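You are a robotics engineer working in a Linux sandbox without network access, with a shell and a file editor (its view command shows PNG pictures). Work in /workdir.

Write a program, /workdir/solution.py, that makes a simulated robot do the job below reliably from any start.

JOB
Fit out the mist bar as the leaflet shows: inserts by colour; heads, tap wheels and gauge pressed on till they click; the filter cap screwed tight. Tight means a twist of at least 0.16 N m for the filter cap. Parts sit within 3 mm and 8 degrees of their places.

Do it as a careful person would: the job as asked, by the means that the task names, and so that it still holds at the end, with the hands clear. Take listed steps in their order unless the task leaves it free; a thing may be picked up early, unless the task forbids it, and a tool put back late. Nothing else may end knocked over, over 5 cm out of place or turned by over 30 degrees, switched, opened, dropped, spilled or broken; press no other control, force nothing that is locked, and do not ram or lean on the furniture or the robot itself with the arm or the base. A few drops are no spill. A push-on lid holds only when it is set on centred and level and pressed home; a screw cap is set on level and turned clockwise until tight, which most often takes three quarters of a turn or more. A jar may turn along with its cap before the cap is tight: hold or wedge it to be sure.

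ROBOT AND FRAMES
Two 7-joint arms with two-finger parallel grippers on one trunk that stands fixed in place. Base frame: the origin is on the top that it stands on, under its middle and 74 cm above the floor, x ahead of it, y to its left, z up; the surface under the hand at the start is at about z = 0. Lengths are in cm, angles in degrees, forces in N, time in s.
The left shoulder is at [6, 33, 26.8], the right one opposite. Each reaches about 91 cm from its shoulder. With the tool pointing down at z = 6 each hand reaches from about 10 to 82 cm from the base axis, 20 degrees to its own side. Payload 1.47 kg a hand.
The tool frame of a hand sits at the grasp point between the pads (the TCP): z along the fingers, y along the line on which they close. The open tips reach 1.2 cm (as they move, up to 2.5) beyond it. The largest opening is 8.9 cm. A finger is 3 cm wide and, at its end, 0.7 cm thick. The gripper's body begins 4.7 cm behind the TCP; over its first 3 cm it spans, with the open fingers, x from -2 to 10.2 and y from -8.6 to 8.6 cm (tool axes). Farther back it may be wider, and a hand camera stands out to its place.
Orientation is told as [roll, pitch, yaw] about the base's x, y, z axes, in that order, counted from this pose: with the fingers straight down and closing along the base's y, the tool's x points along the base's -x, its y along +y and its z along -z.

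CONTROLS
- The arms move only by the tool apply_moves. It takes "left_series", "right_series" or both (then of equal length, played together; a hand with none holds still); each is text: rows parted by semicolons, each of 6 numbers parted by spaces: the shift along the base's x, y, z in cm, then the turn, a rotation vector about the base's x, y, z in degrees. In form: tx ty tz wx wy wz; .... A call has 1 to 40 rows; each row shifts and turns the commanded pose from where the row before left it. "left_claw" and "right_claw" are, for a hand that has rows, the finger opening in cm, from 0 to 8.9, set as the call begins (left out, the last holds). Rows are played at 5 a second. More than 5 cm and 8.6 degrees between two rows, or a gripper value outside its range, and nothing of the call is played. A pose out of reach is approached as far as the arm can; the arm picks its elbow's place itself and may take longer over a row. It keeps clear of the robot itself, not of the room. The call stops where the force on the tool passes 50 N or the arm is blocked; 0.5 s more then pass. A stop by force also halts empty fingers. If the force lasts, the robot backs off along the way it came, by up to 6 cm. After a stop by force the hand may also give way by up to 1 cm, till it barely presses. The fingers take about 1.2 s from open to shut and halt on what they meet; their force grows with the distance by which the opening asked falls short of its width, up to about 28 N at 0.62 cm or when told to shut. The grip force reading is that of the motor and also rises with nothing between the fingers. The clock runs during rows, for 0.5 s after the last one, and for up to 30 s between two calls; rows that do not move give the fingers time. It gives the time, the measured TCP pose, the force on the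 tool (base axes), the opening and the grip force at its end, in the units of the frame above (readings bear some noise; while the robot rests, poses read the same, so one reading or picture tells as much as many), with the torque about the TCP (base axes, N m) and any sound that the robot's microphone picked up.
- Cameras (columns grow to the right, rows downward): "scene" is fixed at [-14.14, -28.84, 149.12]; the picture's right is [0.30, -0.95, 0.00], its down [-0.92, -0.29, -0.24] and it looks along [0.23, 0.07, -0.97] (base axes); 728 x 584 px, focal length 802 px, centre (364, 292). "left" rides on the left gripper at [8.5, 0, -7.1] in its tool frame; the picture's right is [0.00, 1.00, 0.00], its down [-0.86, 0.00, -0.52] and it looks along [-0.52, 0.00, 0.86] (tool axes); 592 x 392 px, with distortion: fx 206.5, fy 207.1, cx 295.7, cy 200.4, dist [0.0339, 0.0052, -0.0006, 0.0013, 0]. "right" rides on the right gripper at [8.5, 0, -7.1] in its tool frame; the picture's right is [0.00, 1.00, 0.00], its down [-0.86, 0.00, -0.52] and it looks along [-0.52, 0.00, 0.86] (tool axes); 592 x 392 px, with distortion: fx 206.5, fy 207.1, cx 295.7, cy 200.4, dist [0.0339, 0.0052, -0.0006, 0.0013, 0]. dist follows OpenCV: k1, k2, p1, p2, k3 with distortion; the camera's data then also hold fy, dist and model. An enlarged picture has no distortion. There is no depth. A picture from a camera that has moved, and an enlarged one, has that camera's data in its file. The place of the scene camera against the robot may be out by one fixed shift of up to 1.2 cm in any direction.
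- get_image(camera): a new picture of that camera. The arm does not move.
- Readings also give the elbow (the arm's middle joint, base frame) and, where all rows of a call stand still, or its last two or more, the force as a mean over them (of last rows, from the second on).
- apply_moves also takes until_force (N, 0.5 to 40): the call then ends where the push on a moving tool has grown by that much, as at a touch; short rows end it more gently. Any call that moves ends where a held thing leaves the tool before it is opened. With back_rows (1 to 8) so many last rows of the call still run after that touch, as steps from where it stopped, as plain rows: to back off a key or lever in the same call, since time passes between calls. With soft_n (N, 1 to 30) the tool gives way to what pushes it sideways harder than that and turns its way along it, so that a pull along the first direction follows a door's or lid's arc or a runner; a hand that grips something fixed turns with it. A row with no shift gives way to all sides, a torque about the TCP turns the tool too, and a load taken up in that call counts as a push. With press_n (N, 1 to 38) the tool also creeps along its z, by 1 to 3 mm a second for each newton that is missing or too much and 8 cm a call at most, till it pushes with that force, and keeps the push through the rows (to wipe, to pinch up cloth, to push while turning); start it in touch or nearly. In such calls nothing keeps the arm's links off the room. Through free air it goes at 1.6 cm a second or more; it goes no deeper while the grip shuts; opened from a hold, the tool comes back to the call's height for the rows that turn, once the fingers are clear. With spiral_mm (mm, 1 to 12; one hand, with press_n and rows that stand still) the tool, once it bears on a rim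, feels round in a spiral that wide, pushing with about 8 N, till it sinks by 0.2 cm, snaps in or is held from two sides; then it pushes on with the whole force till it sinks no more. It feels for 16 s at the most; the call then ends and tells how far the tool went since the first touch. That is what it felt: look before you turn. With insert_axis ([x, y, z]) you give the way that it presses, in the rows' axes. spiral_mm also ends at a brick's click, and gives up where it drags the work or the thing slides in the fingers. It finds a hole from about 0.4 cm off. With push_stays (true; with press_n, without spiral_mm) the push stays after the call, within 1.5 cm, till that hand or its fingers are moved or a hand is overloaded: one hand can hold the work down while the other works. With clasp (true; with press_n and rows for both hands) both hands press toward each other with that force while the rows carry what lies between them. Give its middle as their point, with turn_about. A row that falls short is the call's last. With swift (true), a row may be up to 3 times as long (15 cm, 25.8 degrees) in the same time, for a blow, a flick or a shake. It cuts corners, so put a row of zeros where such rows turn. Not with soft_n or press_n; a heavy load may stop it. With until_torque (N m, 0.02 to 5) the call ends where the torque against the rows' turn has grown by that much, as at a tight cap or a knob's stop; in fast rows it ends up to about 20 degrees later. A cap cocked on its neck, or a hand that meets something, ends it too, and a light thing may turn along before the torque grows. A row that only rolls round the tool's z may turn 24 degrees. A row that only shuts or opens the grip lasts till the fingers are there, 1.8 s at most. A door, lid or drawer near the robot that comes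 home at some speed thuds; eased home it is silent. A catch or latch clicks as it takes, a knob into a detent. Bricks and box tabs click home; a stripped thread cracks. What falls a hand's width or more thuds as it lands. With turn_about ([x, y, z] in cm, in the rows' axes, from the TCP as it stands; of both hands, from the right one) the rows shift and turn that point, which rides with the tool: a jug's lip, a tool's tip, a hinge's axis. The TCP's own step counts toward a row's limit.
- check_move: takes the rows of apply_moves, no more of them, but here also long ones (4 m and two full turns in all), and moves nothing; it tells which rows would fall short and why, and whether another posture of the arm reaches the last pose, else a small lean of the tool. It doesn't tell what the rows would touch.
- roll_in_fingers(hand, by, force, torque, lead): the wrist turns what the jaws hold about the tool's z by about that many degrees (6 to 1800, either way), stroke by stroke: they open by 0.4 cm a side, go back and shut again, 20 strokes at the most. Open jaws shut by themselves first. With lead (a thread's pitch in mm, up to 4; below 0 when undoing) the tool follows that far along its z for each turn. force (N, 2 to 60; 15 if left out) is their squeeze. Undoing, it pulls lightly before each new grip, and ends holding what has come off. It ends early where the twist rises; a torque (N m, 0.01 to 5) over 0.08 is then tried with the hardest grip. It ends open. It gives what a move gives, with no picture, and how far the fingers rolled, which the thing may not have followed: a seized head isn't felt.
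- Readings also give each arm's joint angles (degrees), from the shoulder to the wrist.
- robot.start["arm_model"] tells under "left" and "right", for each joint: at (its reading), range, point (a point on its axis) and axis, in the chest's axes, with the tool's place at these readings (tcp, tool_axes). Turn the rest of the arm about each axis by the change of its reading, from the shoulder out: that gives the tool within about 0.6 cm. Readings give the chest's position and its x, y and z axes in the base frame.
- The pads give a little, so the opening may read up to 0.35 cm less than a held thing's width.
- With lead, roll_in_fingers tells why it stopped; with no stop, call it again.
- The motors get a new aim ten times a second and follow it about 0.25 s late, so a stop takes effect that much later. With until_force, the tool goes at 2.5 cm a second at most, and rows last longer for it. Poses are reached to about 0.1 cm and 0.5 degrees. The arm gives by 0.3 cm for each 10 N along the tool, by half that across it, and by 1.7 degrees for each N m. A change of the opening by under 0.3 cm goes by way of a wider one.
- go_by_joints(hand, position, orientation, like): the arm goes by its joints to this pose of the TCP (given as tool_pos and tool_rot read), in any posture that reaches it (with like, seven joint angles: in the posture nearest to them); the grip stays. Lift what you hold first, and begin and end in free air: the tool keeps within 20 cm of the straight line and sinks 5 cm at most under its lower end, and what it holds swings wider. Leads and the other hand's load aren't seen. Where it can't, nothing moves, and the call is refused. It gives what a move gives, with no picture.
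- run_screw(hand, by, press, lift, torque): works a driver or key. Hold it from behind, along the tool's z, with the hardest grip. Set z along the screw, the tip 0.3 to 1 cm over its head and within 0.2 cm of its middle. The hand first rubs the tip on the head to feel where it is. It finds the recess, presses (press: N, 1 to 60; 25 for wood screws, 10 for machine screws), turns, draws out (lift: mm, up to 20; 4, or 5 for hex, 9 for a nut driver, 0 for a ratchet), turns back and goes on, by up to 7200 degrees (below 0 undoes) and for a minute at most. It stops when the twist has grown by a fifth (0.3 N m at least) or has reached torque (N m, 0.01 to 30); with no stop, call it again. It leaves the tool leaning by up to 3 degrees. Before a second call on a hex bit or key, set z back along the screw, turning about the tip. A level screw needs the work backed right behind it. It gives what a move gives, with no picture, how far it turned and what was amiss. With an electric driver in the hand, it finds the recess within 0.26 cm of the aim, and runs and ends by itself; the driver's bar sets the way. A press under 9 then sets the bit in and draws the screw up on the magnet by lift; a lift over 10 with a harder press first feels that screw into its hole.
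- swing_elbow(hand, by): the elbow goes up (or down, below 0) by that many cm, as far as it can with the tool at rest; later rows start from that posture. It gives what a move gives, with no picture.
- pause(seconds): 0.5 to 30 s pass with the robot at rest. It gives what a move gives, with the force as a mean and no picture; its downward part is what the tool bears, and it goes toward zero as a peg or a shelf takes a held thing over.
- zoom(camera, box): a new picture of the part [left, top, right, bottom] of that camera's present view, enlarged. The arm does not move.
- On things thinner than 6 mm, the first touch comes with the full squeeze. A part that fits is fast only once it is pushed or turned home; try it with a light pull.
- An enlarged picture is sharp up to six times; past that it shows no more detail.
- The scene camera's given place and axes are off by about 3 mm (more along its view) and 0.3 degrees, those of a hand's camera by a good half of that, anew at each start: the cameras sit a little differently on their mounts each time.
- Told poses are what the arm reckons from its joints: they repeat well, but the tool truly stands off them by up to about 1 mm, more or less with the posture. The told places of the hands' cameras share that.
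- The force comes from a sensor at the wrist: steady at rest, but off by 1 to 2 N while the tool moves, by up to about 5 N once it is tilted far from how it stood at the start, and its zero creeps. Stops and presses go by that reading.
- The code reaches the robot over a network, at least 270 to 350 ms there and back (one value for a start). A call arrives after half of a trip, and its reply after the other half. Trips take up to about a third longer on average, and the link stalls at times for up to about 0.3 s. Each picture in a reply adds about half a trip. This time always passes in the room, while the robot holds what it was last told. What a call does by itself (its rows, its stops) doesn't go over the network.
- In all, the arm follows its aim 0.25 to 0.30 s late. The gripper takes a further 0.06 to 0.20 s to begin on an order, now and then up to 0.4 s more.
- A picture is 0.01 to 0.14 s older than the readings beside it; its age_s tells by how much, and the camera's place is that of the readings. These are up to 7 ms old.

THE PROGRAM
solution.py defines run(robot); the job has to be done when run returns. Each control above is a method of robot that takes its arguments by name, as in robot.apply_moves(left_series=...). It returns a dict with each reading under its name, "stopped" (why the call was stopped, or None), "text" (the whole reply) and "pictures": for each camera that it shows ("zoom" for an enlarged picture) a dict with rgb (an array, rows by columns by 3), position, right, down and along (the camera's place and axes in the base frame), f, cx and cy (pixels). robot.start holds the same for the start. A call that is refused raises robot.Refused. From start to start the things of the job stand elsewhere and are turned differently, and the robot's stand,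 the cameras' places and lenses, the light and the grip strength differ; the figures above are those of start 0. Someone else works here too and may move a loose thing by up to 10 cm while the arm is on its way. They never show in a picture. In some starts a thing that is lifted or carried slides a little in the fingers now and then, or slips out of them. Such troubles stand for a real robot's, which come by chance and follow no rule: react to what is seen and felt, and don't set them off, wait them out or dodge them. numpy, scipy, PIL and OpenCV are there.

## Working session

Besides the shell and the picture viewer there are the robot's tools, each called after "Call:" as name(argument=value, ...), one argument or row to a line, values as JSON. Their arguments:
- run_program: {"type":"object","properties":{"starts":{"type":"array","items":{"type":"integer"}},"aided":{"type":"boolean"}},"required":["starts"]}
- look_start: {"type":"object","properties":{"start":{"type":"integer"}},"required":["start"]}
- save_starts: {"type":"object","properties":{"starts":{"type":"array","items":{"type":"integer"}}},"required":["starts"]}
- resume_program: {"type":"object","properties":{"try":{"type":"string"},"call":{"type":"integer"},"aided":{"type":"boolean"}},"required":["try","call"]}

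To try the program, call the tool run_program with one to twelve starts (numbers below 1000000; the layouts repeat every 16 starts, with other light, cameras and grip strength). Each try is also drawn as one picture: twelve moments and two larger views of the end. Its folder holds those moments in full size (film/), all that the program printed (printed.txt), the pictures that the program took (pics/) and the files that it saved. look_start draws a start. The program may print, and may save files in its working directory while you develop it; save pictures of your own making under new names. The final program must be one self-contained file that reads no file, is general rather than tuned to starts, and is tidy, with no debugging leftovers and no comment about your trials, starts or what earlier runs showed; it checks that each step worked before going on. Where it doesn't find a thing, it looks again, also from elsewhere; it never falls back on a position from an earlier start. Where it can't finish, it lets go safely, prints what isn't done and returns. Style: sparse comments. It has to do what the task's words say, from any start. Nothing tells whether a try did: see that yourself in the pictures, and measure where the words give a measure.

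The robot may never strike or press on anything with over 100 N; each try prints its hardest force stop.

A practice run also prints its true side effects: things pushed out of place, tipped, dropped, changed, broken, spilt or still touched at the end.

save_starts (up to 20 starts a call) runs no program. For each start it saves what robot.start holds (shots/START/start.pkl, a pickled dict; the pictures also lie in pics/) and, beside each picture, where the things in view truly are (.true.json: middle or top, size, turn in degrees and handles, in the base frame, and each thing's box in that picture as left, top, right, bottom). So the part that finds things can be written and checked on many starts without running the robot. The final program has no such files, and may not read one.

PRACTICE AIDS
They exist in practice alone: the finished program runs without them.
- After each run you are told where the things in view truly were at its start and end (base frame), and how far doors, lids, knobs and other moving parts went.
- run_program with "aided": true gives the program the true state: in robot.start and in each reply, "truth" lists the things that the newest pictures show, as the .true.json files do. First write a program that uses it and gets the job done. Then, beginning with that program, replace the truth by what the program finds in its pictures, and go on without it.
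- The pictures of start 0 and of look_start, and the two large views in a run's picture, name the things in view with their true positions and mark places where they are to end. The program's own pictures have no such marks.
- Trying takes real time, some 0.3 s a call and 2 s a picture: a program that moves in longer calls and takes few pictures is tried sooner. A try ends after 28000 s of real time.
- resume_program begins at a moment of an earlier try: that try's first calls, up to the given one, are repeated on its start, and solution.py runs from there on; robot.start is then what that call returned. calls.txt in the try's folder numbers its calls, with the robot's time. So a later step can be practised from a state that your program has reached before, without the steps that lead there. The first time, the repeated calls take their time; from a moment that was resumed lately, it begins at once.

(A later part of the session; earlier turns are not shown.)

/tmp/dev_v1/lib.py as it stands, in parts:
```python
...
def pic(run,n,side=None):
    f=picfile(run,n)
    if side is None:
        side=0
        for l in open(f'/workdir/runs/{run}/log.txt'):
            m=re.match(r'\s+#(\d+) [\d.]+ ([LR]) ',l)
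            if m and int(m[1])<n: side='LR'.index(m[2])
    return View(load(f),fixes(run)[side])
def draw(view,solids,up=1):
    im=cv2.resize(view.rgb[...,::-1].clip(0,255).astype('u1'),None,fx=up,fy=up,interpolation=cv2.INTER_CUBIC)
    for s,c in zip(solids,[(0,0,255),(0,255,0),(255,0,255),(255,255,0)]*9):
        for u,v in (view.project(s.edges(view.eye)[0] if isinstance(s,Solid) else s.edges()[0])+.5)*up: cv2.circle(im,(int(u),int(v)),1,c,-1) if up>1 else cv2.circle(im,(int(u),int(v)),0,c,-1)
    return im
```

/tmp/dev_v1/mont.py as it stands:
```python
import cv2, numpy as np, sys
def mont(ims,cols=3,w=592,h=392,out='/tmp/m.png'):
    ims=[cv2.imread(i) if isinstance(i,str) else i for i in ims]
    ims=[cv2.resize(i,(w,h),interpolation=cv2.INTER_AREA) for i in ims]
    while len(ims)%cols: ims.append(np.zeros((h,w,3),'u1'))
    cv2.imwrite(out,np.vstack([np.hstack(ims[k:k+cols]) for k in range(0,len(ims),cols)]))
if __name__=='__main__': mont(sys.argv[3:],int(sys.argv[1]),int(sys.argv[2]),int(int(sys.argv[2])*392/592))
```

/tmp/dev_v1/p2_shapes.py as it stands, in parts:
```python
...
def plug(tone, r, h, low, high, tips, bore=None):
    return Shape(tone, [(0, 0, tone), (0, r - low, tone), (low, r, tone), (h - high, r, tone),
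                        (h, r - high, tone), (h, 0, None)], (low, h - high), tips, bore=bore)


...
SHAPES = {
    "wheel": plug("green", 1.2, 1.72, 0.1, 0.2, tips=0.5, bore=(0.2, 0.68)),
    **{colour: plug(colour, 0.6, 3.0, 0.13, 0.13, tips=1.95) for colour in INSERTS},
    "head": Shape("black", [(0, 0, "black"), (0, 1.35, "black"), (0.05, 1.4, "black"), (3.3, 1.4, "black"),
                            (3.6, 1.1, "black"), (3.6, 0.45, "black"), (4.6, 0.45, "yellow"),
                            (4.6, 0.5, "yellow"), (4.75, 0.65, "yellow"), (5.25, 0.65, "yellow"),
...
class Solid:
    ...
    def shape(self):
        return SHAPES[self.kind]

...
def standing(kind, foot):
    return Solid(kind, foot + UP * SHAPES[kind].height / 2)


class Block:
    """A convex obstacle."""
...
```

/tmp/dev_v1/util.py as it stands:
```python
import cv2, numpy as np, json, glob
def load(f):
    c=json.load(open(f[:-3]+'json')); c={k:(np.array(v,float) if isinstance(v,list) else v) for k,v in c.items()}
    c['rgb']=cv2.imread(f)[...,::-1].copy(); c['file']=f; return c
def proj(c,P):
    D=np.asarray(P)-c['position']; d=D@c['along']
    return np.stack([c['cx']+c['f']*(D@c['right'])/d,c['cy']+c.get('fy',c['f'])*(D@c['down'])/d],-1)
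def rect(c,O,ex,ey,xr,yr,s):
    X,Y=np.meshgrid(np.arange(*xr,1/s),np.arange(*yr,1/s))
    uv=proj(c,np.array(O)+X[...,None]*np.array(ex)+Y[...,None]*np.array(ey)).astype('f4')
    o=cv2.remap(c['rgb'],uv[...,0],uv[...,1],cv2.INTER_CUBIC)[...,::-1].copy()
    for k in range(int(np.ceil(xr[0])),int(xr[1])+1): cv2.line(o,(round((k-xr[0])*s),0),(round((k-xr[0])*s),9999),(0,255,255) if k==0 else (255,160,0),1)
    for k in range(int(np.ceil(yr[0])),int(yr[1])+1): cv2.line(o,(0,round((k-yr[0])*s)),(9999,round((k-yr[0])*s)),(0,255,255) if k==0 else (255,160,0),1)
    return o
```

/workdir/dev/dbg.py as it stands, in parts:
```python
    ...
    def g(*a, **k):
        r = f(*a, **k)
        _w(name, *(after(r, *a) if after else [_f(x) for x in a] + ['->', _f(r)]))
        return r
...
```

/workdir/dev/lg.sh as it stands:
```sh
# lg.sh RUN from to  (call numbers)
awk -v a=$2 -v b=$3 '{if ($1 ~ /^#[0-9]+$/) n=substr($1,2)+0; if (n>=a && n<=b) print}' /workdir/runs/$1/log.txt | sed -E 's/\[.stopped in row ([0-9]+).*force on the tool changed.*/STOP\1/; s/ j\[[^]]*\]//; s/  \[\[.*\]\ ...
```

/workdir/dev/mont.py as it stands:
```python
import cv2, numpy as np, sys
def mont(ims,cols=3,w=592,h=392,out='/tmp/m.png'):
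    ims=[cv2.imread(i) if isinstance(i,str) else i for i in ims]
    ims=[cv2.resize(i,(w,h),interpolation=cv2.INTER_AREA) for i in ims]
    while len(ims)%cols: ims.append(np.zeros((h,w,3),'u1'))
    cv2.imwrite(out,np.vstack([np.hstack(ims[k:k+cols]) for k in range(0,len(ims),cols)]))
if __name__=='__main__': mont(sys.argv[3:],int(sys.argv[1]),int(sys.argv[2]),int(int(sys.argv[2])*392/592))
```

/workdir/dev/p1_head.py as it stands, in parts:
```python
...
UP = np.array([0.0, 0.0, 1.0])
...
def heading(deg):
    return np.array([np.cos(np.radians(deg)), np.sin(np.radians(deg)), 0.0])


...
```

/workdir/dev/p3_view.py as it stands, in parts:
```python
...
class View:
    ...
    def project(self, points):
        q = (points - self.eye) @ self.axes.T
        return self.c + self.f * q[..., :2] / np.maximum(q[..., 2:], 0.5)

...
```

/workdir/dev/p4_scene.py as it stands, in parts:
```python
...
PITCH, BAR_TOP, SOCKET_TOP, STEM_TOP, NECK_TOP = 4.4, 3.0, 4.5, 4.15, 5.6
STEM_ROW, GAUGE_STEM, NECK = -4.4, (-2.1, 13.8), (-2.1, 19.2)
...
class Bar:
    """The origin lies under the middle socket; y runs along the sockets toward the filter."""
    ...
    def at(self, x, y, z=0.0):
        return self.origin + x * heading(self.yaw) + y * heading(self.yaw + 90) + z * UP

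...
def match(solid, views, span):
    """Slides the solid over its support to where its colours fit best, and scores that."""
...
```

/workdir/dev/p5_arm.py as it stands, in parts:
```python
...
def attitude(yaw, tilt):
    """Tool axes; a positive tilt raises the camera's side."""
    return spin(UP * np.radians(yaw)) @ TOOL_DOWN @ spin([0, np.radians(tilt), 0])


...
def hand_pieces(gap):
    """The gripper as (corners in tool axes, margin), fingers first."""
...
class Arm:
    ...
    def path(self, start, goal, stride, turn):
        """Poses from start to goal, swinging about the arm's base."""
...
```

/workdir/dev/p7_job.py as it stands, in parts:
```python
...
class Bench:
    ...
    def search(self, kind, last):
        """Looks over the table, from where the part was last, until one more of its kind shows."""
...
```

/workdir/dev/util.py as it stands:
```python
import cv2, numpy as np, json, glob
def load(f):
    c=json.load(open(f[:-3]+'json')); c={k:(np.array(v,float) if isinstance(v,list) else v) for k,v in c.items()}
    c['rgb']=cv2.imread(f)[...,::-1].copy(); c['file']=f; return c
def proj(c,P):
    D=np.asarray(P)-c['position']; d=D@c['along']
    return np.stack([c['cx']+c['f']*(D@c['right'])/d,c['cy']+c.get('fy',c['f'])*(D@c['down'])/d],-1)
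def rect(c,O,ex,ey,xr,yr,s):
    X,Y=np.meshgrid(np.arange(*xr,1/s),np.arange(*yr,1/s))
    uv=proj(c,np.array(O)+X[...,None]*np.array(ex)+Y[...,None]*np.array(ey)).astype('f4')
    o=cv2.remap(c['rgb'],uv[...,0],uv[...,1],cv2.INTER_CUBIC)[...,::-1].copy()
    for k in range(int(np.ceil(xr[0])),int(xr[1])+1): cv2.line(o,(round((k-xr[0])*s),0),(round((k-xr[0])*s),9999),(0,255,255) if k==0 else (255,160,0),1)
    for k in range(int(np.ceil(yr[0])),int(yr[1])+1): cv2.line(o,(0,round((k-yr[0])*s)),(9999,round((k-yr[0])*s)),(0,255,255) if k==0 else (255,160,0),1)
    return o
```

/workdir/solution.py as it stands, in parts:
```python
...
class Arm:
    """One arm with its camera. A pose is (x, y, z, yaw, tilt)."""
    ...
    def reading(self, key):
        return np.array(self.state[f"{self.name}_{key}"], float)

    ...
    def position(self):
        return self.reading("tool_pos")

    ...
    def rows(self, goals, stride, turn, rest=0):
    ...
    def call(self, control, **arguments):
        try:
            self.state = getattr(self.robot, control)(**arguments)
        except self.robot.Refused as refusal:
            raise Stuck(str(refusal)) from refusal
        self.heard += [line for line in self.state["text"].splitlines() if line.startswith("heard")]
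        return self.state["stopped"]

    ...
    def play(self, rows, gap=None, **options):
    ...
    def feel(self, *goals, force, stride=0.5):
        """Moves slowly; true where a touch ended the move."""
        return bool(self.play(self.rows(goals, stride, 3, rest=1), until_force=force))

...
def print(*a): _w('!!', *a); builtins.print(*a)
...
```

View /tmp/m.png

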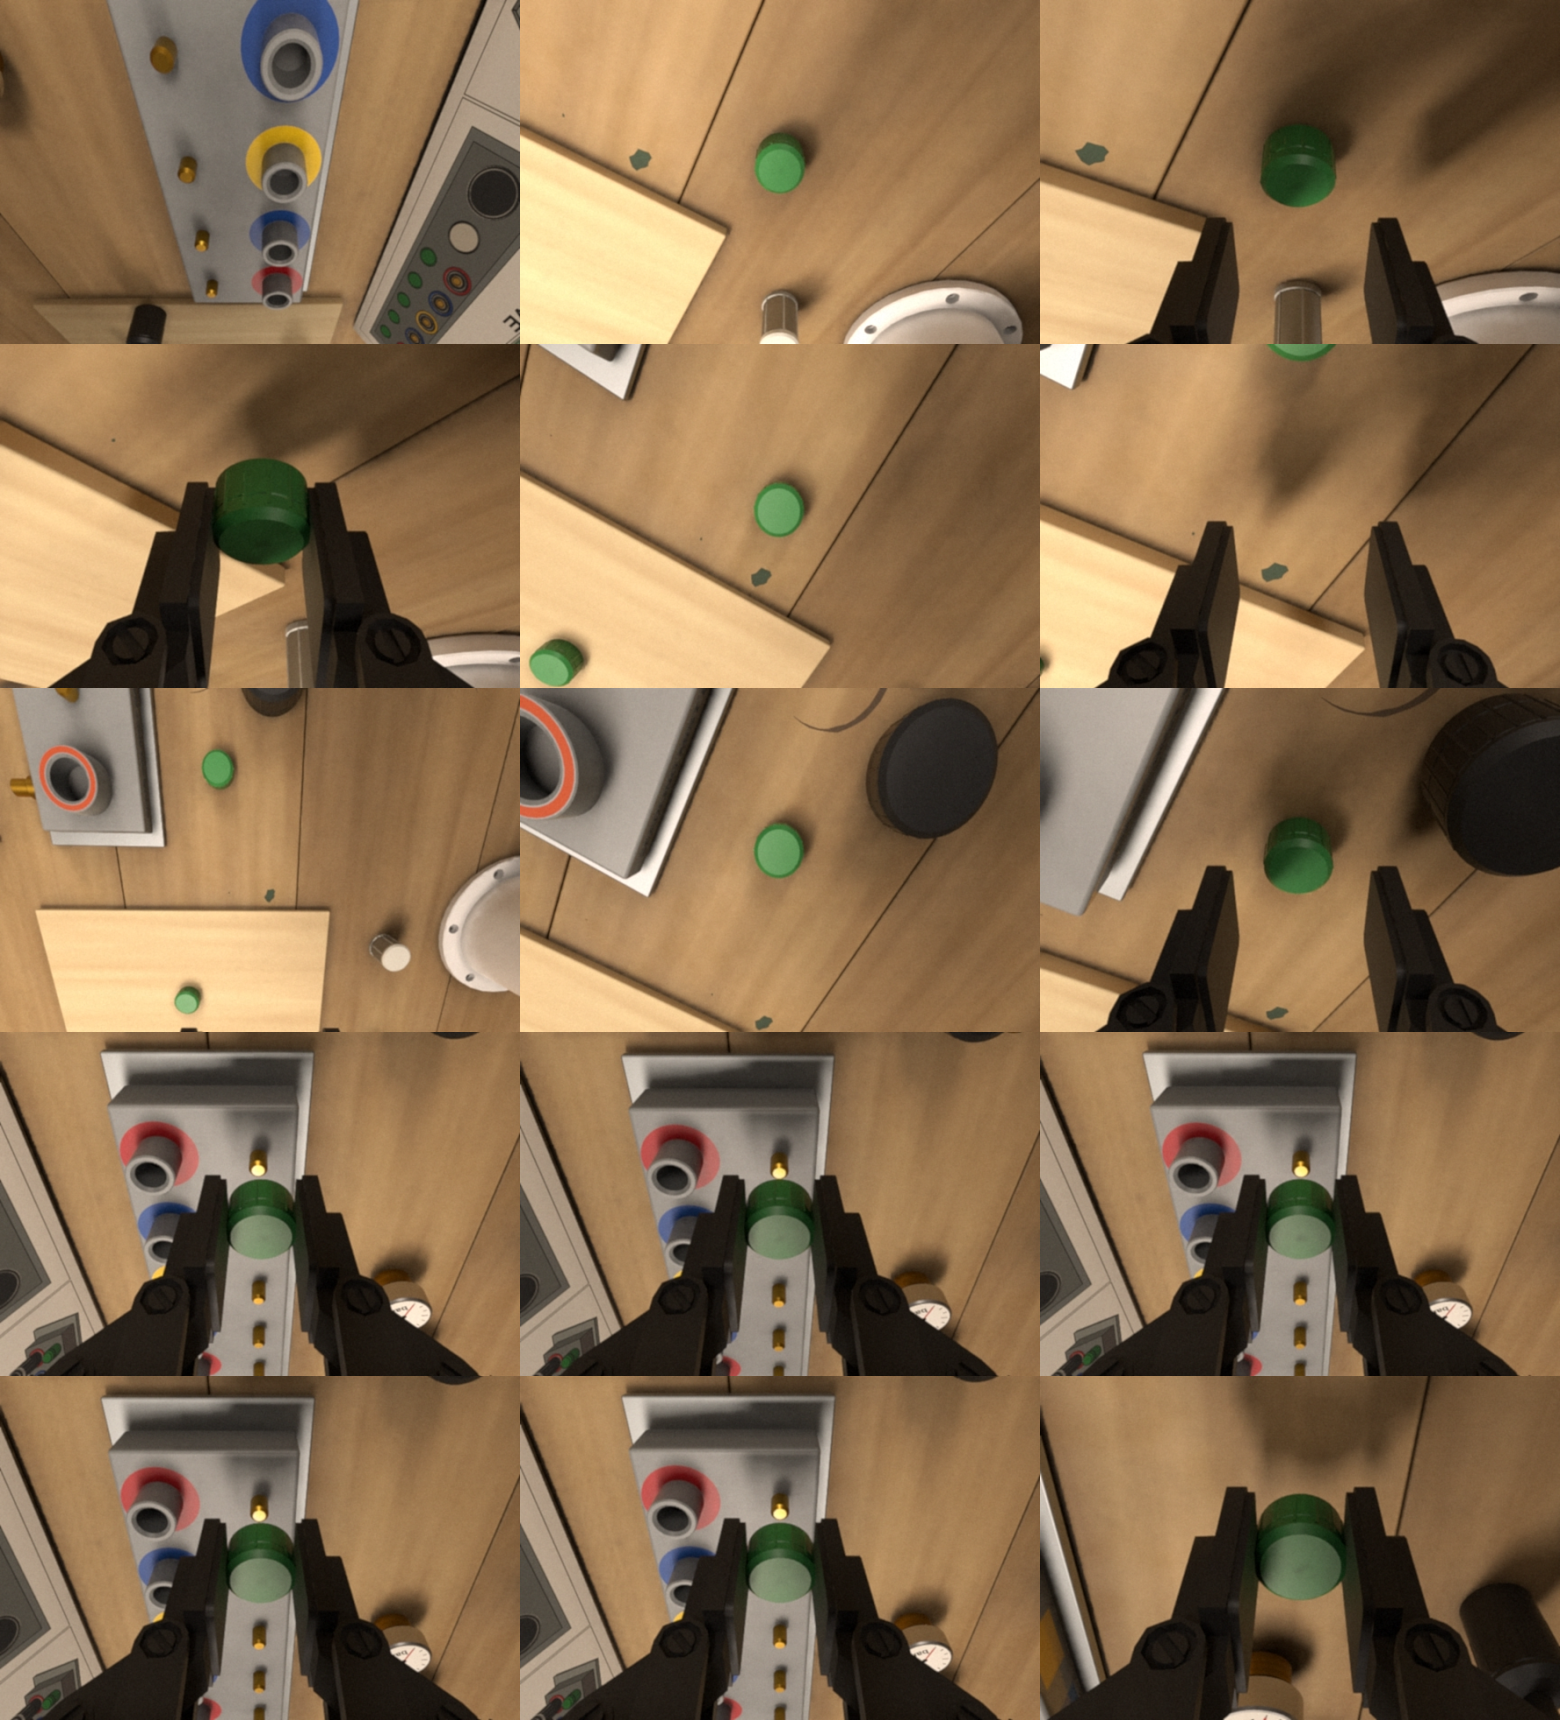

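```bash
cd /workdir/dev && cat > /tmp/t2.py <<'E'
import sys; sys.path.insert(0,'/workdir/dev')
from lib import *
import re
def logline(run,n,key):
    L=open(f'/workdir/runs/{run}/log.txt').read().split('\n')
    i=[k for k,l in enumerate(L) if re.match(rf'\s+#{n} pic',l)][0]
    return [l for l in L[i:i+6] if l.startswith(key)][0]
def state(run,n,cols):
    v=pic(run,n)
    m=re.search(r'<bar \[(.*?)\] (\S+)> \S+\] \[(.*?)\]',logline(run,n,'fit_bar'))
    bar=Bar(np.r_[np.array(m[1].split(),float),0],float(m[2]),cols); v.fix=np.array(m[3].split(),float)/[1,1,1,57,57,57]
    m=re.search(r'-> <(\w+) \[(.*?)\] l(\S+) h(\S+) ',logline(run,n,'in_fingers')); l,h=np.radians(float(m[3])),float(m[4])
    return v,bar,Solid(m[1],np.array(m[2].split(),float),UP*np.cos(l)+heading(h)*np.sin(l))
if __name__=='__main__':
  SHAPES['stem']=plug('yellow',0.4,1.15,0.01,0.15,0)
  ims=[]
  for run,n in [a.split(':') for a in sys.argv[1:]]:
    v,bar,s=state(run,int(n),['red','blue','yellow','blue','red'])
    st=[standing('stem',bar.at(STEM_ROW,y,3)) for y in np.arange(-2,3)*PITCH]
    im=draw(v,[bar,s]+st,3); u=(v.project(s.at(0))*3).astype(int)
    ims.append(im[max(u[1]-380,0):,max(u[0]-520,0):u[0]+520][:660])
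  h=min(i.shape[0] for i in ims); w=min(i.shape[1] for i in ims)
  cv2.imwrite('/tmp/m.png',np.vstack([i[:h,:w] for i in ims]))
E
python3 /tmp/t2.py 013_start2:63 013_start3:58
```

```text
(no output)
```

View /tmp/m.png

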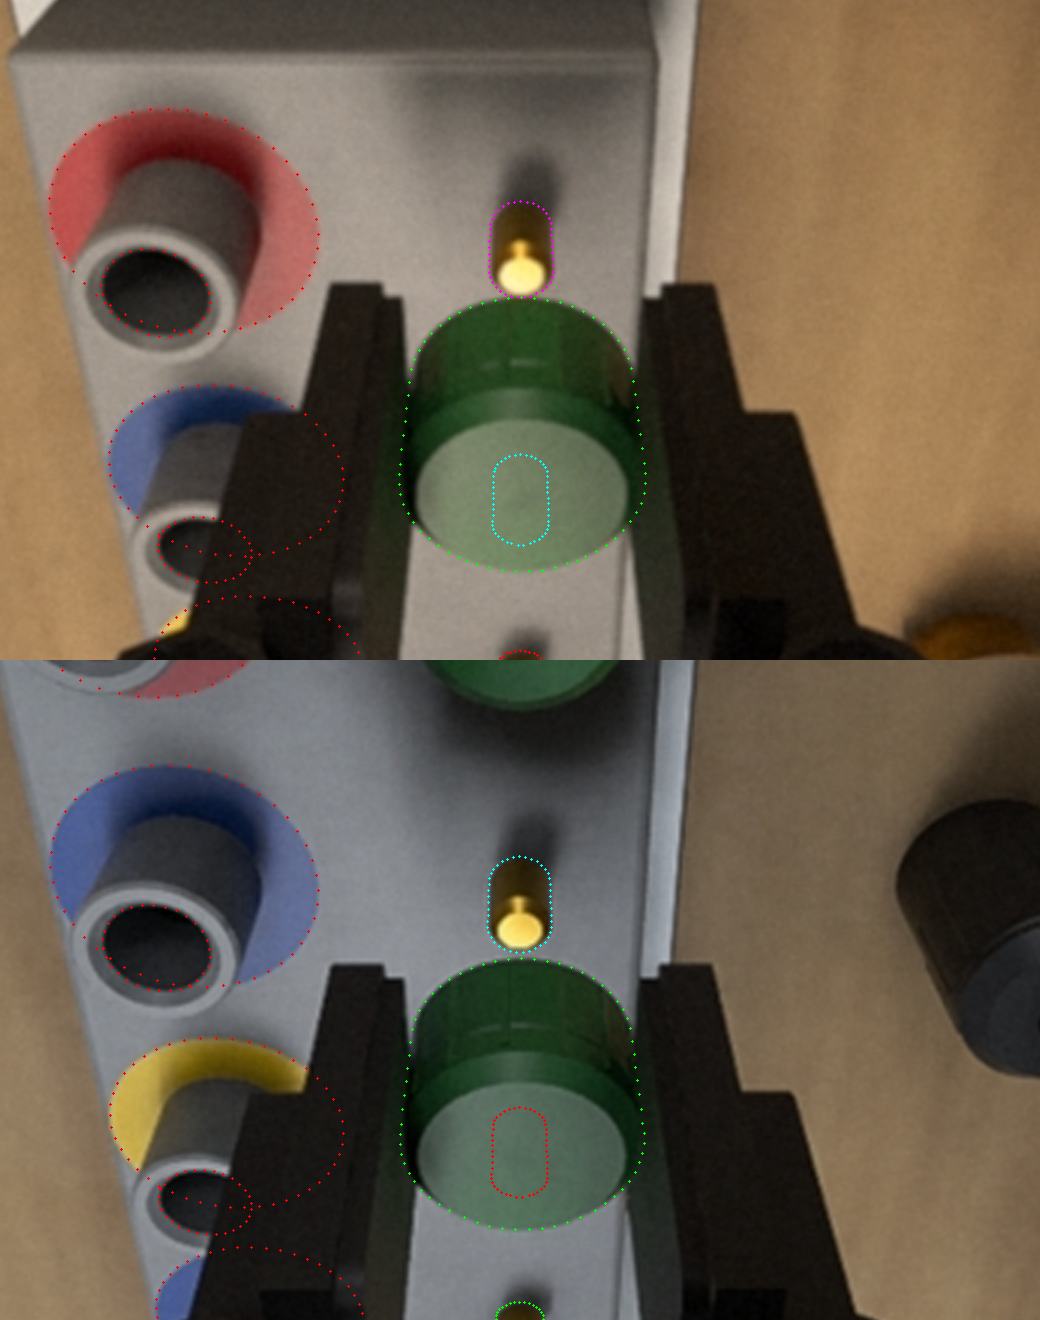

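```bash
cd /workdir/dev && sh lg.sh 013_start6 66 84; echo; sh lg.sh 013_start2 156 210 | grep -v 'R \[.*F\[.*g[0-9.]*  $'
```

```text
  #66 129.2 L [46.88 24.32 16.06 134.90 -0.10] F[0.4, -0.2, -0.1] g3.26  
  #67 pic
  #68 132.0 L [54.68 21.80 18.99 203.80 -30.10] F[0.4, -0.6, 0.1] g3.26  
  #69 pic
  #70 136.0 L [47.49 18.96 19.00 23.40 -30.00] F[0.0, 0.7, -0.1] g3.26  
  #71 pic
hollowness None
hollowness 0.06
resting <wheel [50.98 20.43 1.33] l26.6 h-164 s0.56>  -> <wheel [51.02 20.45 1.33] l26.6 h-164 s0.83>
examine  L <wheel [50.95 20.43 1.23] l0.3 h-47 s0.86> 135.00 False -> [<wheel [51.02 20.45 1.33] l26.6 h-164 s0.83> [  ]]
  #72 check True
  #73 141.3 L [50.15 20.25 6.59 195.40 26.90] F[0.2, 0.4, -0.1] g3.94 claw4.0 
  #74 pic
resting <wheel [50.97 20.43 1.28] l31.3 h-174 s0.53>  -> <wheel [50.98 20.36 1.28] l31.3 h-174 s0.56>
  #75 145.3 L [49.87 20.10 3.68 193.46 31.20] F[-0.6, 0.7, 1.0] g4.01 uf4 STOP11
  #76 146.4 L [49.92 20.08 3.81 193.40 31.30] F[0.0, 0.6, -0.1] g4.01  
  #77 148.5 L [49.91 20.09 3.83 193.40 31.30] F[0.0, 0.7, 0.7] g2.31 claw0.0 
pick  <wheel [51.02 20.45 1.33] l26.6 h-164 s0.83> <wheel y0.0> [  ] -> <left [49.89 20.10 3.12 -166.60 31.34] gap4.1 fin0 room4.56 held[0.00 0.00 2.15]>
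  #78 152.2 L [37.17 -15.64 9.71 90.50 0.30] F[0.0, -0.1, -0.2] g2.31  
  #79 pic
fit_bar [<bar [41.52 -15.23] 0.23> 0.87] [-0.04 -0.04 0.00 0.28 0.13 -0.23]
in_fingers <wheel [37.17 -15.27 6.96] l0.3 h90 s0.00> -> <wheel [37.25 -15.30 6.87] l0.3 h90 s0.72>
measure_held <wheel [-0.35 -0.09 2.83] l180.0 h-78 s0.72> tilt 0.0
  #80 154.3 L [36.99 -15.61 8.49 90.00 -0.10] F[0.0, -0.2, -0.1] g2.31  
  #81 156.1 L [37.01 -15.75 8.28 90.00 -0.30] F[0.4, -0.7, 1.0] g2.31 uf7 STOP4
  #82 158.2 L [37.01 -15.48 9.74 90.40 0.00] F[-0.2, -0.1, 0.0] g2.31  
  #83 pic
fit_bar [<bar [41.51 -15.19] 0.23> 0.86] [-0.04 -0.02 -0.04 0.27 0.12 -0.23]
in_fingers <wheel [37.09 -15.13 6.91] l0.0 h-12 s0.72> -> <wheel [37.10 -15.09 6.97] l0.0 h-29 s0.81>
measure_held <wheel [-0.39 -0.09 2.77] l180.0 h-61 s0.81> tilt 0.0
  #84 160.3 L [37.01 -15.48 8.43 90.40 0.00] F[-0.2, 0.1, -0.1] g2.31  

  #156 297.7 L [39.98 11.92 7.78 89.50 0.10] F[0.1, -0.3, 0.3] g2.41  
  #157 299.8 L [39.97 11.84 6.37 89.50 -0.20] F[-0.1, -2.7, 0.0] g2.41 uf7 
  #158 301.9 L [39.98 11.80 5.96 89.50 0.00] F[0.3, -1.5, -1.0] g2.41 uf17 ['heard: snap', 'stopped in row 6 (left hand): the force on the tool changed by as much as was asked; the commanded pose now 
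  #159 304.1 L [39.97 11.80 6.07 89.50 0.00] F[-0.2, -0.2, 0.1] g3.31 claw3.3 
fit  L <wheel y8.8> -> True
  #160 308.3 L [29.95 54.03 31.93 134.90 0.10] F[0.2, 0.1, -0.4] g3.31  
  #162 pic
resting <red [33.21 -21.42 2.07] l0.7 h-94 s0.98>  -> <red [33.22 -21.37 2.40] l0.0 h-69 s0.94>
examine  R <red [33.15 -21.35 2.47] l0.8 h-79 s0.93> 255.00 False -> [<red [33.22 -21.37 2.40] l0.0 h-69 s0.94> []]
  #163 314.4 R [33.25 -21.35 7.89 254.90 0.00] F[-0.7, 0.5, 0.4] g2.81 claw2.8 
  #164 pic
resting <red [33.22 -21.38 2.38] l0.5 h-96 s0.99>  -> <red [33.23 -21.37 2.40] l0.0 h-78 s1.00>
  #165 318.2 R [33.24 -21.42 5.35 254.90 -0.40] F[-0.6, 0.7, 0.3] g2.81 uf4 
  #166 320.3 R [33.22 -21.43 5.34 255.40 -0.40] F[-0.3, 0.5, 0.7] g1.19 claw0.0 
pick  <red [33.22 -21.37 2.40] l0.0 h-69 s0.94> <red y-8.8> [] -> <right [33.23 -21.37 5.37 255.00 0.00] gap2.8 fin0 room1.22 held[0.00 0.00 2.97]>
  #168 pic
fit_bar [<bar [44.33 3.10] -0.73> 0.92] [-0.13 -0.24 0.19 0.06 -0.30 0.10]
in_fingers <red [44.13 -5.83 8.00] l0.2 h-91 s0.00> -> <red [44.22 -5.54 7.87] l20.8 h89 s0.77>
measure_held <red [0.38 0.08 3.07] l159.0 h0 s0.77> tilt 21.0
!! the red part has turned in the fingers
  #169 check True
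resting_place  R 21.02 <red y-8.8> -> [38.27 -19.94 4.23 264.02 21.02]
  #171 pic
in_fingers <red [38.44 -18.58 3.64] l0.2 h-91 s0.77> -> <red [38.49 -18.82 3.78] l20.4 h-96 s0.81>
measure_held <red [0.21 0.15 2.86] l179.2 h1 s0.81> tilt 0.8
  #172 331.3 R [38.36 -18.78 5.34 264.10 0.80] F[-0.7, 0.8, 0.9] g1.19 uf2.5 STOP14
  #173 333.6 R [38.36 -18.78 5.34 264.10 0.80] F[-0.9, 0.9, 0.3] g2.59 claw2.5 
  #175 pic
resting <red [38.42 -18.74 2.05] l0.6 h-99 s0.98>  -> <red [38.43 -18.69 2.40] l0.0 h-77 s0.98>
examine  R <red [38.54 -18.55 2.49] l0.0 h63 s1.00> 255.00 False -> [<red [38.43 -18.69 2.40] l0.0 h-77 s0.98> []]
  #176 340.6 R [38.42 -18.63 7.87 255.00 -0.40] F[-0.8, 1.0, 0.6] g2.81 claw2.8 
  #177 pic
resting <red [38.43 -18.68 2.38] l0.5 h-96 s0.99>  -> <red [38.44 -18.67 2.40] l0.0 h-75 s1.00>
  #178 344.4 R [38.45 -18.70 5.33 255.00 0.10] F[-1.0, 0.9, 0.5] g2.81 uf4 
  #179 346.5 R [38.45 -18.70 5.34 255.00 0.10] F[-0.9, 0.8, 0.5] g1.19 claw0.0 
pick  <red [38.43 -18.69 2.40] l0.0 h-77 s0.98> <red y-8.8> [] -> <right [38.44 -18.67 5.37 255.00 0.00] gap2.8 fin0 room2.20 held[0.00 0.00 2.97]>
  #181 pic
fit_bar [<bar [44.33 3.10] -0.73> 0.93] [-0.13 -0.24 0.19 0.06 -0.30 0.10]
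in_fingers <red [44.14 -5.94 7.98] l0.1 h90 s0.00> -> <red [44.24 -5.66 7.79] l21.0 h89 s0.82>
measure_held <red [0.30 0.09 3.13] l159.1 h0 s0.82> tilt 20.9
!! the red part has turned in the fingers
  #182 check True
resting_place  R 20.94 <red y-8.8> -> [38.26 -19.88 4.31 264.02 20.94]
  #184 pic
in_fingers <red [38.45 -18.51 3.62] l0.2 h-167 s0.82> -> <red [38.37 -18.88 3.58] l22.5 h-96 s0.89>
measure_held <red [-0.06 0.04 3.03] l178.5 h179 s0.89> tilt -1.5
  #185 357.8 R [38.44 -18.32 5.33 264.00 -1.50] F[-1.2, 0.9, 0.9] g1.19 uf2.5 STOP15
  #186 360.1 R [38.46 -18.31 5.32 264.00 -1.50] F[-0.8, 0.9, 0.1] g2.56 claw2.5 
  #188 pic
resting <red [38.47 -18.49 2.06] l0.6 h-95 s0.95>  -> <red [38.48 -18.45 2.40] l0.0 h-64 s0.95>
examine  R <red [38.47 -18.46 2.30] l0.1 h-179 s1.00> 255.00 False -> [<red [38.48 -18.45 2.40] l0.0 h-64 s0.95> []]
  #189 367.1 R [38.49 -18.40 7.90 255.00 0.00] F[-0.8, 0.4, 0.3] g2.77 claw2.8 
  #190 pic
resting <red [38.48 -18.44 2.38] l0.5 h-95 s0.99>  -> <red [38.48 -18.43 2.40] l0.0 h-78 s1.00>
  #191 370.9 R [38.43 -18.42 5.38 255.00 -0.00] F[-0.9, 0.9, 0.4] g2.77 uf4 
  #192 373.2 R [38.44 -18.42 5.39 255.00 -0.00] F[-0.8, 0.9, 0.5] g1.15 claw0.0 
pick  <red [38.48 -18.45 2.40] l0.0 h-64 s0.95> <red y-8.8> [] -> <right [38.48 -18.43 5.37 255.00 0.00] gap2.8 fin0 room2.14 held[0.00 0.00 2.97]>
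  #194 pic
fit_bar [<bar [44.32 3.12] -0.74> 0.93] [-0.13 -0.23 0.18 0.05 -0.31 0.10]
in_fingers <red [44.18 -5.95 7.98] l0.5 h168 s0.00> -> <red [44.25 -5.60 7.88] l20.5 h91 s0.69>
measure_held <red [0.36 0.07 3.09] l159.6 h0 s0.69> tilt 20.4
!! the red part has turned in the fingers
  #195 check True
resting_place  R 20.38 <red y-8.8> -> [38.28 -19.90 4.28 264.02 20.38]
  #197 pic
in_fingers <red [38.47 -18.49 3.60] l0.3 h37 s0.69> -> <red [38.45 -18.91 3.36] l22.7 h-95 s0.85>
measure_held <red [-0.12 0.09 3.17] l177.5 h180 s0.85> tilt -2.5
  #198 384.8 R [38.45 -18.18 5.40 263.90 -2.20] F[-0.8, 0.7, 1.3] g1.15 uf2.5 STOP17
  #199 387.1 R [38.37 -18.21 5.43 263.90 -2.20] F[-0.8, 0.5, 0.4] g2.59 claw2.5 
  #201 pic
resting <red [38.42 -18.44 2.06] l0.7 h-95 s0.98>  -> <red [38.43 -18.40 2.40] l0.0 h-58 s0.98>
examine  R <red [38.52 -18.43 2.23] l0.3 h-110 s1.00> 255.00 False -> [<red [38.43 -18.40 2.40] l0.0 h-58 s0.98> []]
  #202 394.2 R [38.45 -18.40 7.96 255.00 -0.30] F[-0.5, 0.3, 0.4] g2.81 claw2.8 
  #203 pic
resting <red [38.45 -18.40 2.36] l0.6 h-96 s0.99>  -> <red [38.47 -18.38 2.40] l0.0 h-77 s1.00>
  #204 398.0 R [38.46 -18.37 5.29 255.00 0.10] F[-0.3, 0.8, 0.3] g2.81 uf4 
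  #205 400.1 R [38.47 -18.37 5.31 255.00 0.10] F[-0.5, 0.6, 0.3] g1.19 claw0.0 
pick  <red [38.43 -18.40 2.40] l0.0 h-58 s0.98> <red y-8.8> [] -> <right [38.47 -18.38 5.37 255.00 0.00] gap2.8 fin0 room2.10 held[0.00 0.00 2.97]>
  #207 pic
fit_bar [<bar [44.33 3.11] -0.76> 0.91] [-0.13 -0.25 0.19 0.06 -0.30 0.11]
in_fingers <red [44.09 -5.91 8.03] l0.2 h89 s0.00> -> <red [44.16 -5.95 8.01] l0.2 h88 s0.65>
measure_held <red [-0.05 0.07 2.93] l180.0 h48 s0.65> tilt 0.0
  #209 407.1 R [44.13 -5.67 8.07 269.50 -0.20] F[-0.4, 0.5, 0.4] g1.19 uf3.5 
  #210 408.9 R [44.17 -5.64 7.39 269.50 -0.20] F[-0.5, 0.6, 1.0] g1.19 uf3.5 STOP5
```

```bash
cd /workdir/dev && cat > ih.py <<'E'
# in-hand overlays: ih.py RUN:n ...   (red = expected, green = fitted)
import sys; sys.path.insert(0,'/workdir/dev')
from lib import *
def logline(run,n,key):
    L=open(f'/workdir/runs/{run}/log.txt').read().split('\n')
    i=[k for k,l in enumerate(L) if re.match(rf'\s+#{n} pic',l)][0]
    return ([l for l in L[i:i+4] if l.startswith(key)]+[None])[0]
def solid(t):
    m=re.search(r'<(\w+) \[(.*?)\] l(\S+) h(\S+) s([\d.]+)',t); l,h=np.radians(float(m[3])),float(m[4])
    return Solid(m[1],np.array(m[2].split(),float),UP*np.cos(l)+heading(h)*np.sin(l),float(m[5]))
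def armstate(run,n):
    for l in open(f'/workdir/runs/{run}/log.txt'):
        m=re.match(r'\s+#(\d+) [\d.]+ ([LR]) \[(.*?)\] F.* g([\d.]+)',l)
        if m and int(m[1])<n: out=np.array(m[3].split(),float),float(m[4])
    return out
def state(run,n):
    v=pic(run,n); b=logline(run,n,'fit_bar')
    if b: v.fix=np.array(re.search(r'\] \[(.*?)\]',b)[1].split(),float)/[1,1,1,57,57,57]
    pose,gap=armstate(run,n); R=attitude(*pose[3:])
    v.hand=[Block(pose[:3]+c@R.T) for c,_ in hand_pieces(gap)[:6]]
    a,b=logline(run,n,'in_fingers').split('->')
    return v,solid(a),solid(b),R
def tile(v,solids,label,up=2,w=170,h=200):
    im=draw(v,solids,up); u=(v.project(solids[0].centre)*up).astype(int)
    im=cv2.copyMakeBorder(im,400,400,400,400,0)[u[1]+400-h:u[1]+400+h,u[0]+400-w:u[0]+400+w].copy()
    cv2.putText(im,label,(4,16),0,.5,(255,255,255),1); return im
def sheet(ims,c=4):
    ims=ims+[ims[0]*0]*(-len(ims)%c)
    cv2.imwrite('/tmp/m.png',np.vstack([np.hstack(ims[i:i+c]) for i in range(0,len(ims),c)]))
if __name__=='__main__':
    ims=[]
    for a in sys.argv[1:]:
        run,n=a.split(':'); v,e,f,R=state(run,int(n)); ims.append(tile(v,[e,f],f'{a} s{f.score}'))
    sheet(ims)
E
grep -B3 "measure_held <screen" ../runs/013_start1/log.txt | grep -E 'pic|measure'; python3 ih.py 013_start2:168 013_start2:171 013_start0:105 013_start0:109 013_start3:302 013_start3:332 013_start2:398 013_start2:402 013_start6:79 013_start6:83 013_start3:54 013_start6:173
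```

```text
  #433 pic
measure_held <screen [0.05 0.03 3.18] l180.0 h176 s0.65> tilt -0.0
  #437 pic
measure_held <screen [-0.07 0.01 3.63] l180.0 h32 s0.64> tilt 0.0
  #441 pic
measure_held <screen [-0.07 0.02 3.67] l180.0 h2 s0.63> tilt 0.0
  #445 pic
measure_held <screen [-0.12 0.02 3.70] l180.0 h9 s0.66> tilt 0.0
  #449 pic
measure_held <screen [-0.06 0.05 3.68] l180.0 h13 s0.62> tilt 0.0
  #453 pic
measure_held <screen [-0.16 -0.03 3.72] l179.9 h7 s0.44> tilt 0.1
  #464 pic
measure_held <screen [0.18 0.02 3.11] l180.0 h-171 s0.65> tilt -0.0
  #468 pic
measure_held <screen [-0.00 0.02 3.60] l180.0 h-99 s0.65> tilt -0.0
```

View /tmp/m.png

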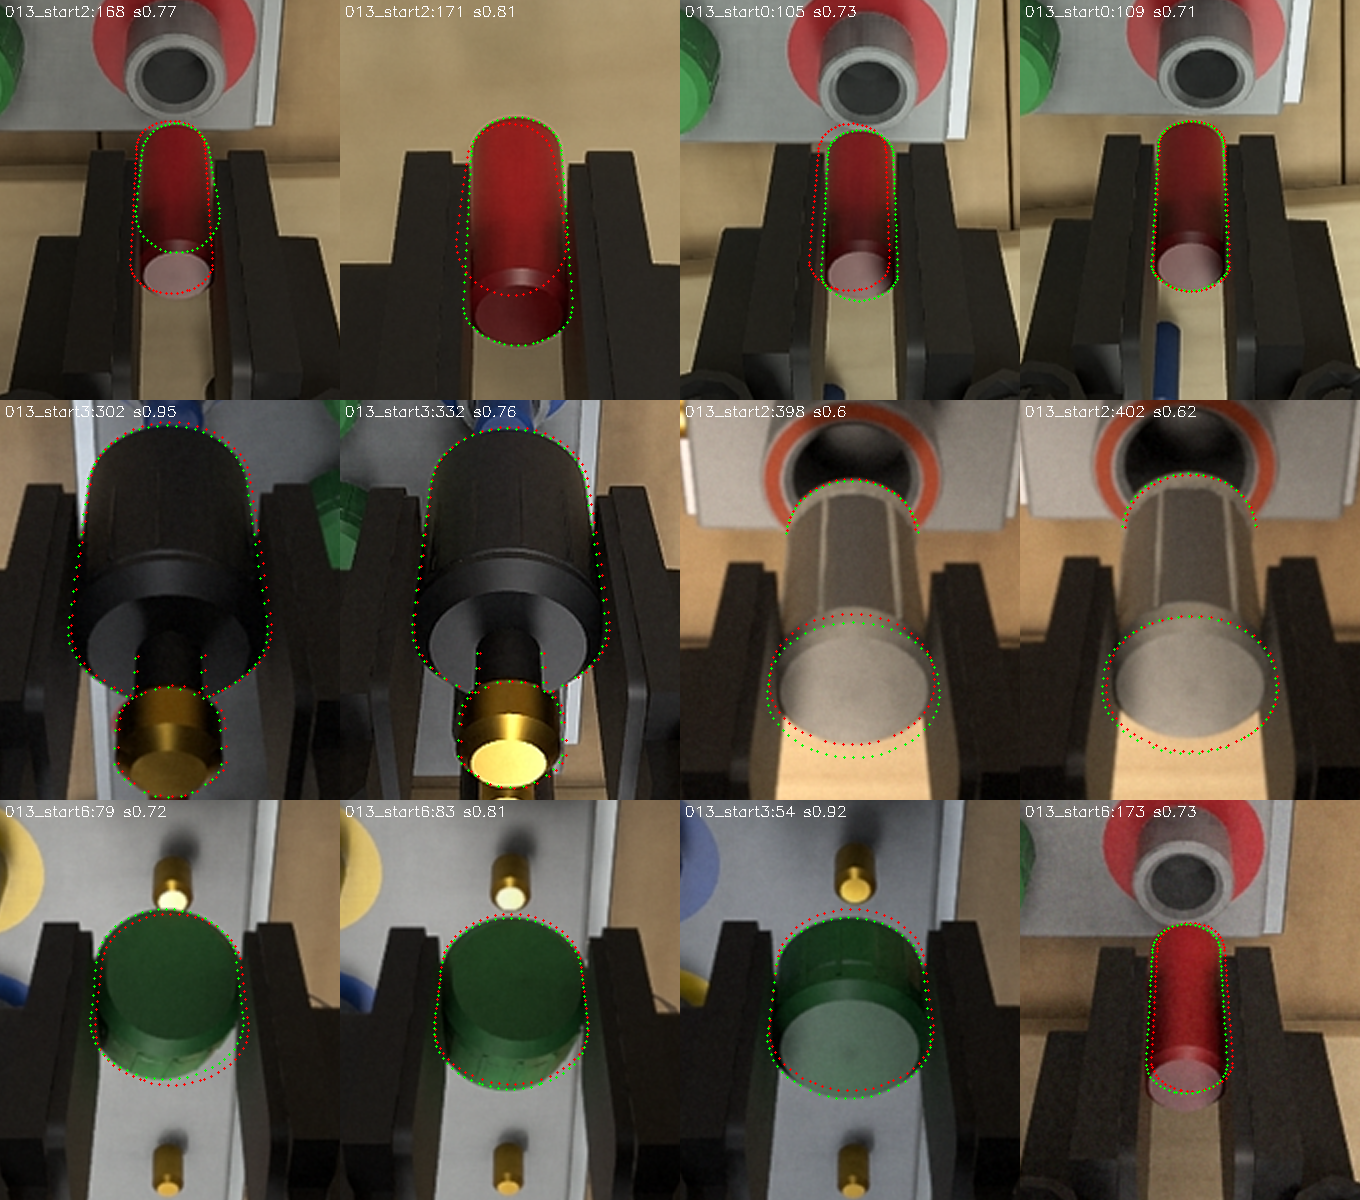

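```bash
cd /workdir/dev && cat > e8.py <<'E'

def run(robot):
    arm = Arm(robot, "left") if False else None
    class A(Arm):
        def __init__(s, robot, name):
            s.robot, s.name, s.state = robot, name, robot.start
            s.side = 1 if name == "left" else -1
            s.base = np.array([6, 33.0 * s.side, 0]); s.heard = []; s.held = None
    arm = A(robot, "left")
    def show(t): print(t, arm.pose.round(2), arm.reading("tool_rot"), arm.reading("ft_force"), arm.reading("moment"), arm.gap, arm.heard, [l[:150] for l in arm.state["text"].split("\n") if l and not l.startswith(("left", "right", "chest", "clock"))])
    show("start")
    for dx, dy in ((0, 0), (-0.1, 0), (0.1, 0), (-0.2, 0), (0.2, 0), (0, 0.08), (0, -0.08)):
        p = np.array([39.82 + dx, -5.966 + dy, 0, 89.5, 0])
        arm.play(arm.rows([p + [0, 0, 7.5, 0, 0]], 1, 3, rest=2))
        show("  above")
        arm.feel(p + [0, 0, 6.35, 0, 0], force=7, stride=0.15)
        show(f"{dx} {dy}")
    p = np.array([39.82, -5.966, 0, 89.5, 0])
    arm.play(arm.rows([p + [0, 0, 7.2, 0, 0]], 1, 3, rest=2))
    for f in (4, 7, 10, 13):
        arm.play([np.zeros(6)] * 10, press_n=f)
        show(f"press {f}")
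        if arm.position[2] < 6.3: break
    else:
        arm.play([np.zeros(6)] * 5, press_n=12, spiral_mm=3); show("spiral")
    arm = A(robot, "right")
    for g in ([17.76, -28.19, 17.13, 240.23, -15], [18.61, -26.6, 9, 240.15, -14.9], [19.02, -19.86, 9, 255, -15], [18.94, -19.96, 9, 255, 0], [30, -54, 32, 225, 0]):
        arm.play(arm.rows([g], 7, 18, rest=1), swift=True)
        print(arm.pose.round(1), arm.reading("joint angles"), arm.reading("elbow"))
    for _ in range(2):
        arm.call("swing_elbow", hand="right", by=30)
        print(arm.pose.round(1), arm.reading("joint angles"), arm.reading("elbow"), arm.state["clock"]); show("swing")
E
cat p[1-6]_*.py e8.py > ../solution.py
```

```text
(no output)
```

Call:
resume_program(
  try="013_start2",
  call=60,
)

```text
start 2: the program ran to its end; ended at 161 s after 23 calls; force stops 0; side effects: mb tap0 is still touched; picture: runs/014_start2/film.png
truly, at the start (base frame, cm): mist bar middle [42.8, 8.2, 2.8], turned -91.0 degrees; blue flow insert middle [29.3, -18.8, 2.4], turned 160.0 degrees; blue flow insert middle [24.1, -30.5, 2.4], turned 66.0 degrees; red flow insert middle [33.1, -21.5, 2.4], turned -90.0 degrees; filter screen middle [17.6, 34.9, 2.1], turned -133.0 degrees; mist head middle [46.4, -20.5, 3.6], turned 152.0 degrees; tap wheel middle [22.4, 26.6, 0.9], turned 35.0 degrees; mist head middle [36.6, -28.7, 3.6], turned 32.0 degrees; tap wheel middle [37.1, 47.6, 1.8], turned -78.0 degrees; tap wheel middle [36.5, 40.1, 1.8], turned -158.0 degrees; mist head middle [21.6, 2.2, 2.7], turned -135.0 degrees; tap wheel middle [29.5, 57.7, 0.9], turned 163.0 degrees; mist head middle [33.1, -12.6, 3.6], turned 159.0 degrees; tap wheel middle [17.2, 46.3,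 0.9], turned -117.0 degrees; filter cap middle [28.6, 14.7, 1.6], turned 55.0 degrees; pressure gauge middle [30.7, 6.6, 1.4], turned 30.0 degrees
truly, at the end (base frame, cm): mist bar middle [42.8, 8.2, 2.8], turned -91.0 degrees; red flow insert middle [7.3, -11.4, 1.5], turned 128.0 degrees; blue flow insert middle [29.3, -18.8, 2.4], turned 160.0 degrees; blue flow insert middle [24.1, -30.5, 2.4], turned 66.0 degrees; red flow insert middle [33.1, -21.5, 2.4], turned -90.0 degrees; filter screen middle [17.6, 34.9, 2.1], turned -133.0 degrees; mist head middle [46.4, -20.5, 3.6], turned 152.0 degrees; tap wheel middle [39.7, -5.8, 3.9], turned 20.0 degrees; mist head middle [36.6, -28.7, 3.6], turned 32.0 degrees; tap wheel middle [37.1, 47.6, 1.8], turned -78.0 degrees; mist head middle [18.6, -28.6, 2.7], turned -87.0 degrees; tap wheel middle [36.5, 40.1, 1.8], turned -158.0 degrees; mist head middle [21.6, 2.2, 2.7], turned -135.0 degrees; tap wheel middle [29.5, 57.7, 0.9], turned 163.0 degrees; mist head middle [33.1, -12.6, 3.6], turned 159.0 degrees; tap wheel middle [17.2, 46.3, 0.9], turned -117.0 degrees
 -2.   0.7] [-0.06 -0.08  0.  ] 2.38 [] []
  above [39.81 -5.9   7.41 89.3  -0.1 ] [-0.1 -0.1 89.3] [-0.4 -0.3 -0.1] [ 0.03 -0.05  0.  ] 2.38 [] []
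0.1 0 [39.85 -6.03  6.4  89.8  -0.2 ] [ 0.2 -0.2 89.8] [-2.3 -0.4  0.6] [-0.08  0.08  0.02] 2.38 [] []
  above [39.71 -5.93  7.43 89.4   0.3 ] [ 0.   0.3 89.4] [ 0.  -0.2 -0.2] [0.01 0.01 0.  ] 2.38 [] []
-0.2 0 [39.7  -6.    6.41 89.5   0.1 ] [-0.3  0.1 89.5] [ 2.1 -1.8  0.3] [-0.04 -0.07  0.01] 2.38 [] []
  above [39.9  -5.89  7.4  89.5  -0.2 ] [ 0.4 -0.2 89.5] [ 0.   0.1 -0.1] [-0.02  0.    0.01] 2.38 [] []
0.2 0 [39.94 -6.    6.83 89.5  -0.4 ] [ 0.  -0.4 89.5] [-0.7  0.   0.8] [0.01 0.   0.  ] 2.38 [] ["stopped in row 8 (left hand): the force on the tool changed by as much as was asked; the commanded pose now lies on the row's line, as far along as th"]
  above [39.84 -5.84  7.53 89.4   0.2 ] [-0.3  0.2 89.4] [0.1 0.  0. ] [-0.02  0.01  0.  ] 2.38 [] []
0 0.08 [39.83 -5.96  6.34 89.4   0.4 ] [ 0.2  0.4 89.4] [ 0.4 -0.1 -0.2] [-0.07  0.09  0.01] 2.38 [] []
  above [39.77 -5.98  7.43 89.4  -0.2 ] [-0.1 -0.2 89.4] [-0.3 -0.1 -0.2] [-0.01 -0.04  0.  ] 2.38 [] []
0 -0.08 [39.86 -6.04  6.76 89.5  -0.2 ] [-0.1 -0.2 89.5] [-0.7  0.3  0.9] [-0.01 -0.01  0.  ] 2.38 [] ["stopped in row 9 (left hand): the force on the tool changed by as much as was asked; the commanded pose now lies on the row's line, as far along as th"]
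press 4 [39.77 -6.01  6.04 89.5  -0.2 ] [ 0.1 -0.2 89.5] [-1.   0.8  2.9] [-0.04  0.11  0.04] 2.38 ['heard: snap'] ['heard: snap']
[ 17.7 -28.2  17.  240.3 -15. ] [ 20.4 -66.9  13.  170.    3.   88.5 -36.3] [-17.82 -40.6   42.99]
[ 18.6 -26.6   9.1 240.  -15.1] [ 22.4 -52.5  18.1 178.1   8.1  66.9 -32.3] [-13.33 -39.19  48.6 ]
[ 19.  -19.8   9.  255.1 -15. ] [ 30.3 -37.9  25.2 170.7  10.1  58.6 -32.6] [ -7.4  -38.29  52.8 ]
[ 1.89e+01 -2.00e+01  9.00e+00  2.55e+02  2.00e-01] [ 86.7 -78.7 -56.4 177.9 -56.2  79.7  10. ] [  8.7  -61.4   35.43]
[ 3.000e+01 -5.400e+01  3.200e+01  2.248e+02 -1.000e-01] [ 62.  -82.1 -43.  123.4 -52.7 122.  -24.9] [ -4.2  -59.79  34.6 ]
[ 30.  -54.   32.  224.9  -0.3] [-19.2 -32.9 -16.3 130.3  -9.1  81.7 -76.5] [ -5.5  -30.59  54.11] 159.4
swing [ 30.02 -53.99  32.   224.9   -0.3 ] [-1.000e-01 -3.000e-01 -1.351e+02] [-0.3  0.6  0.4] [-0.08 -0.05  0.  ] 8.89 [] []
[ 30.  -54.   32.  224.9  -0.3] [-19.  -33.  -16.4 130.3  -9.2  81.7 -76.4] [ -5.6 -30.6  54.1] 160.6
swing [ 30.01 -54.01  32.05 224.9   -0.3 ] [   0.    -0.3 -135.1] [-0.2  0.6  0.4] [-0.08 -0.04  0.  ] 8.89 [] []
```

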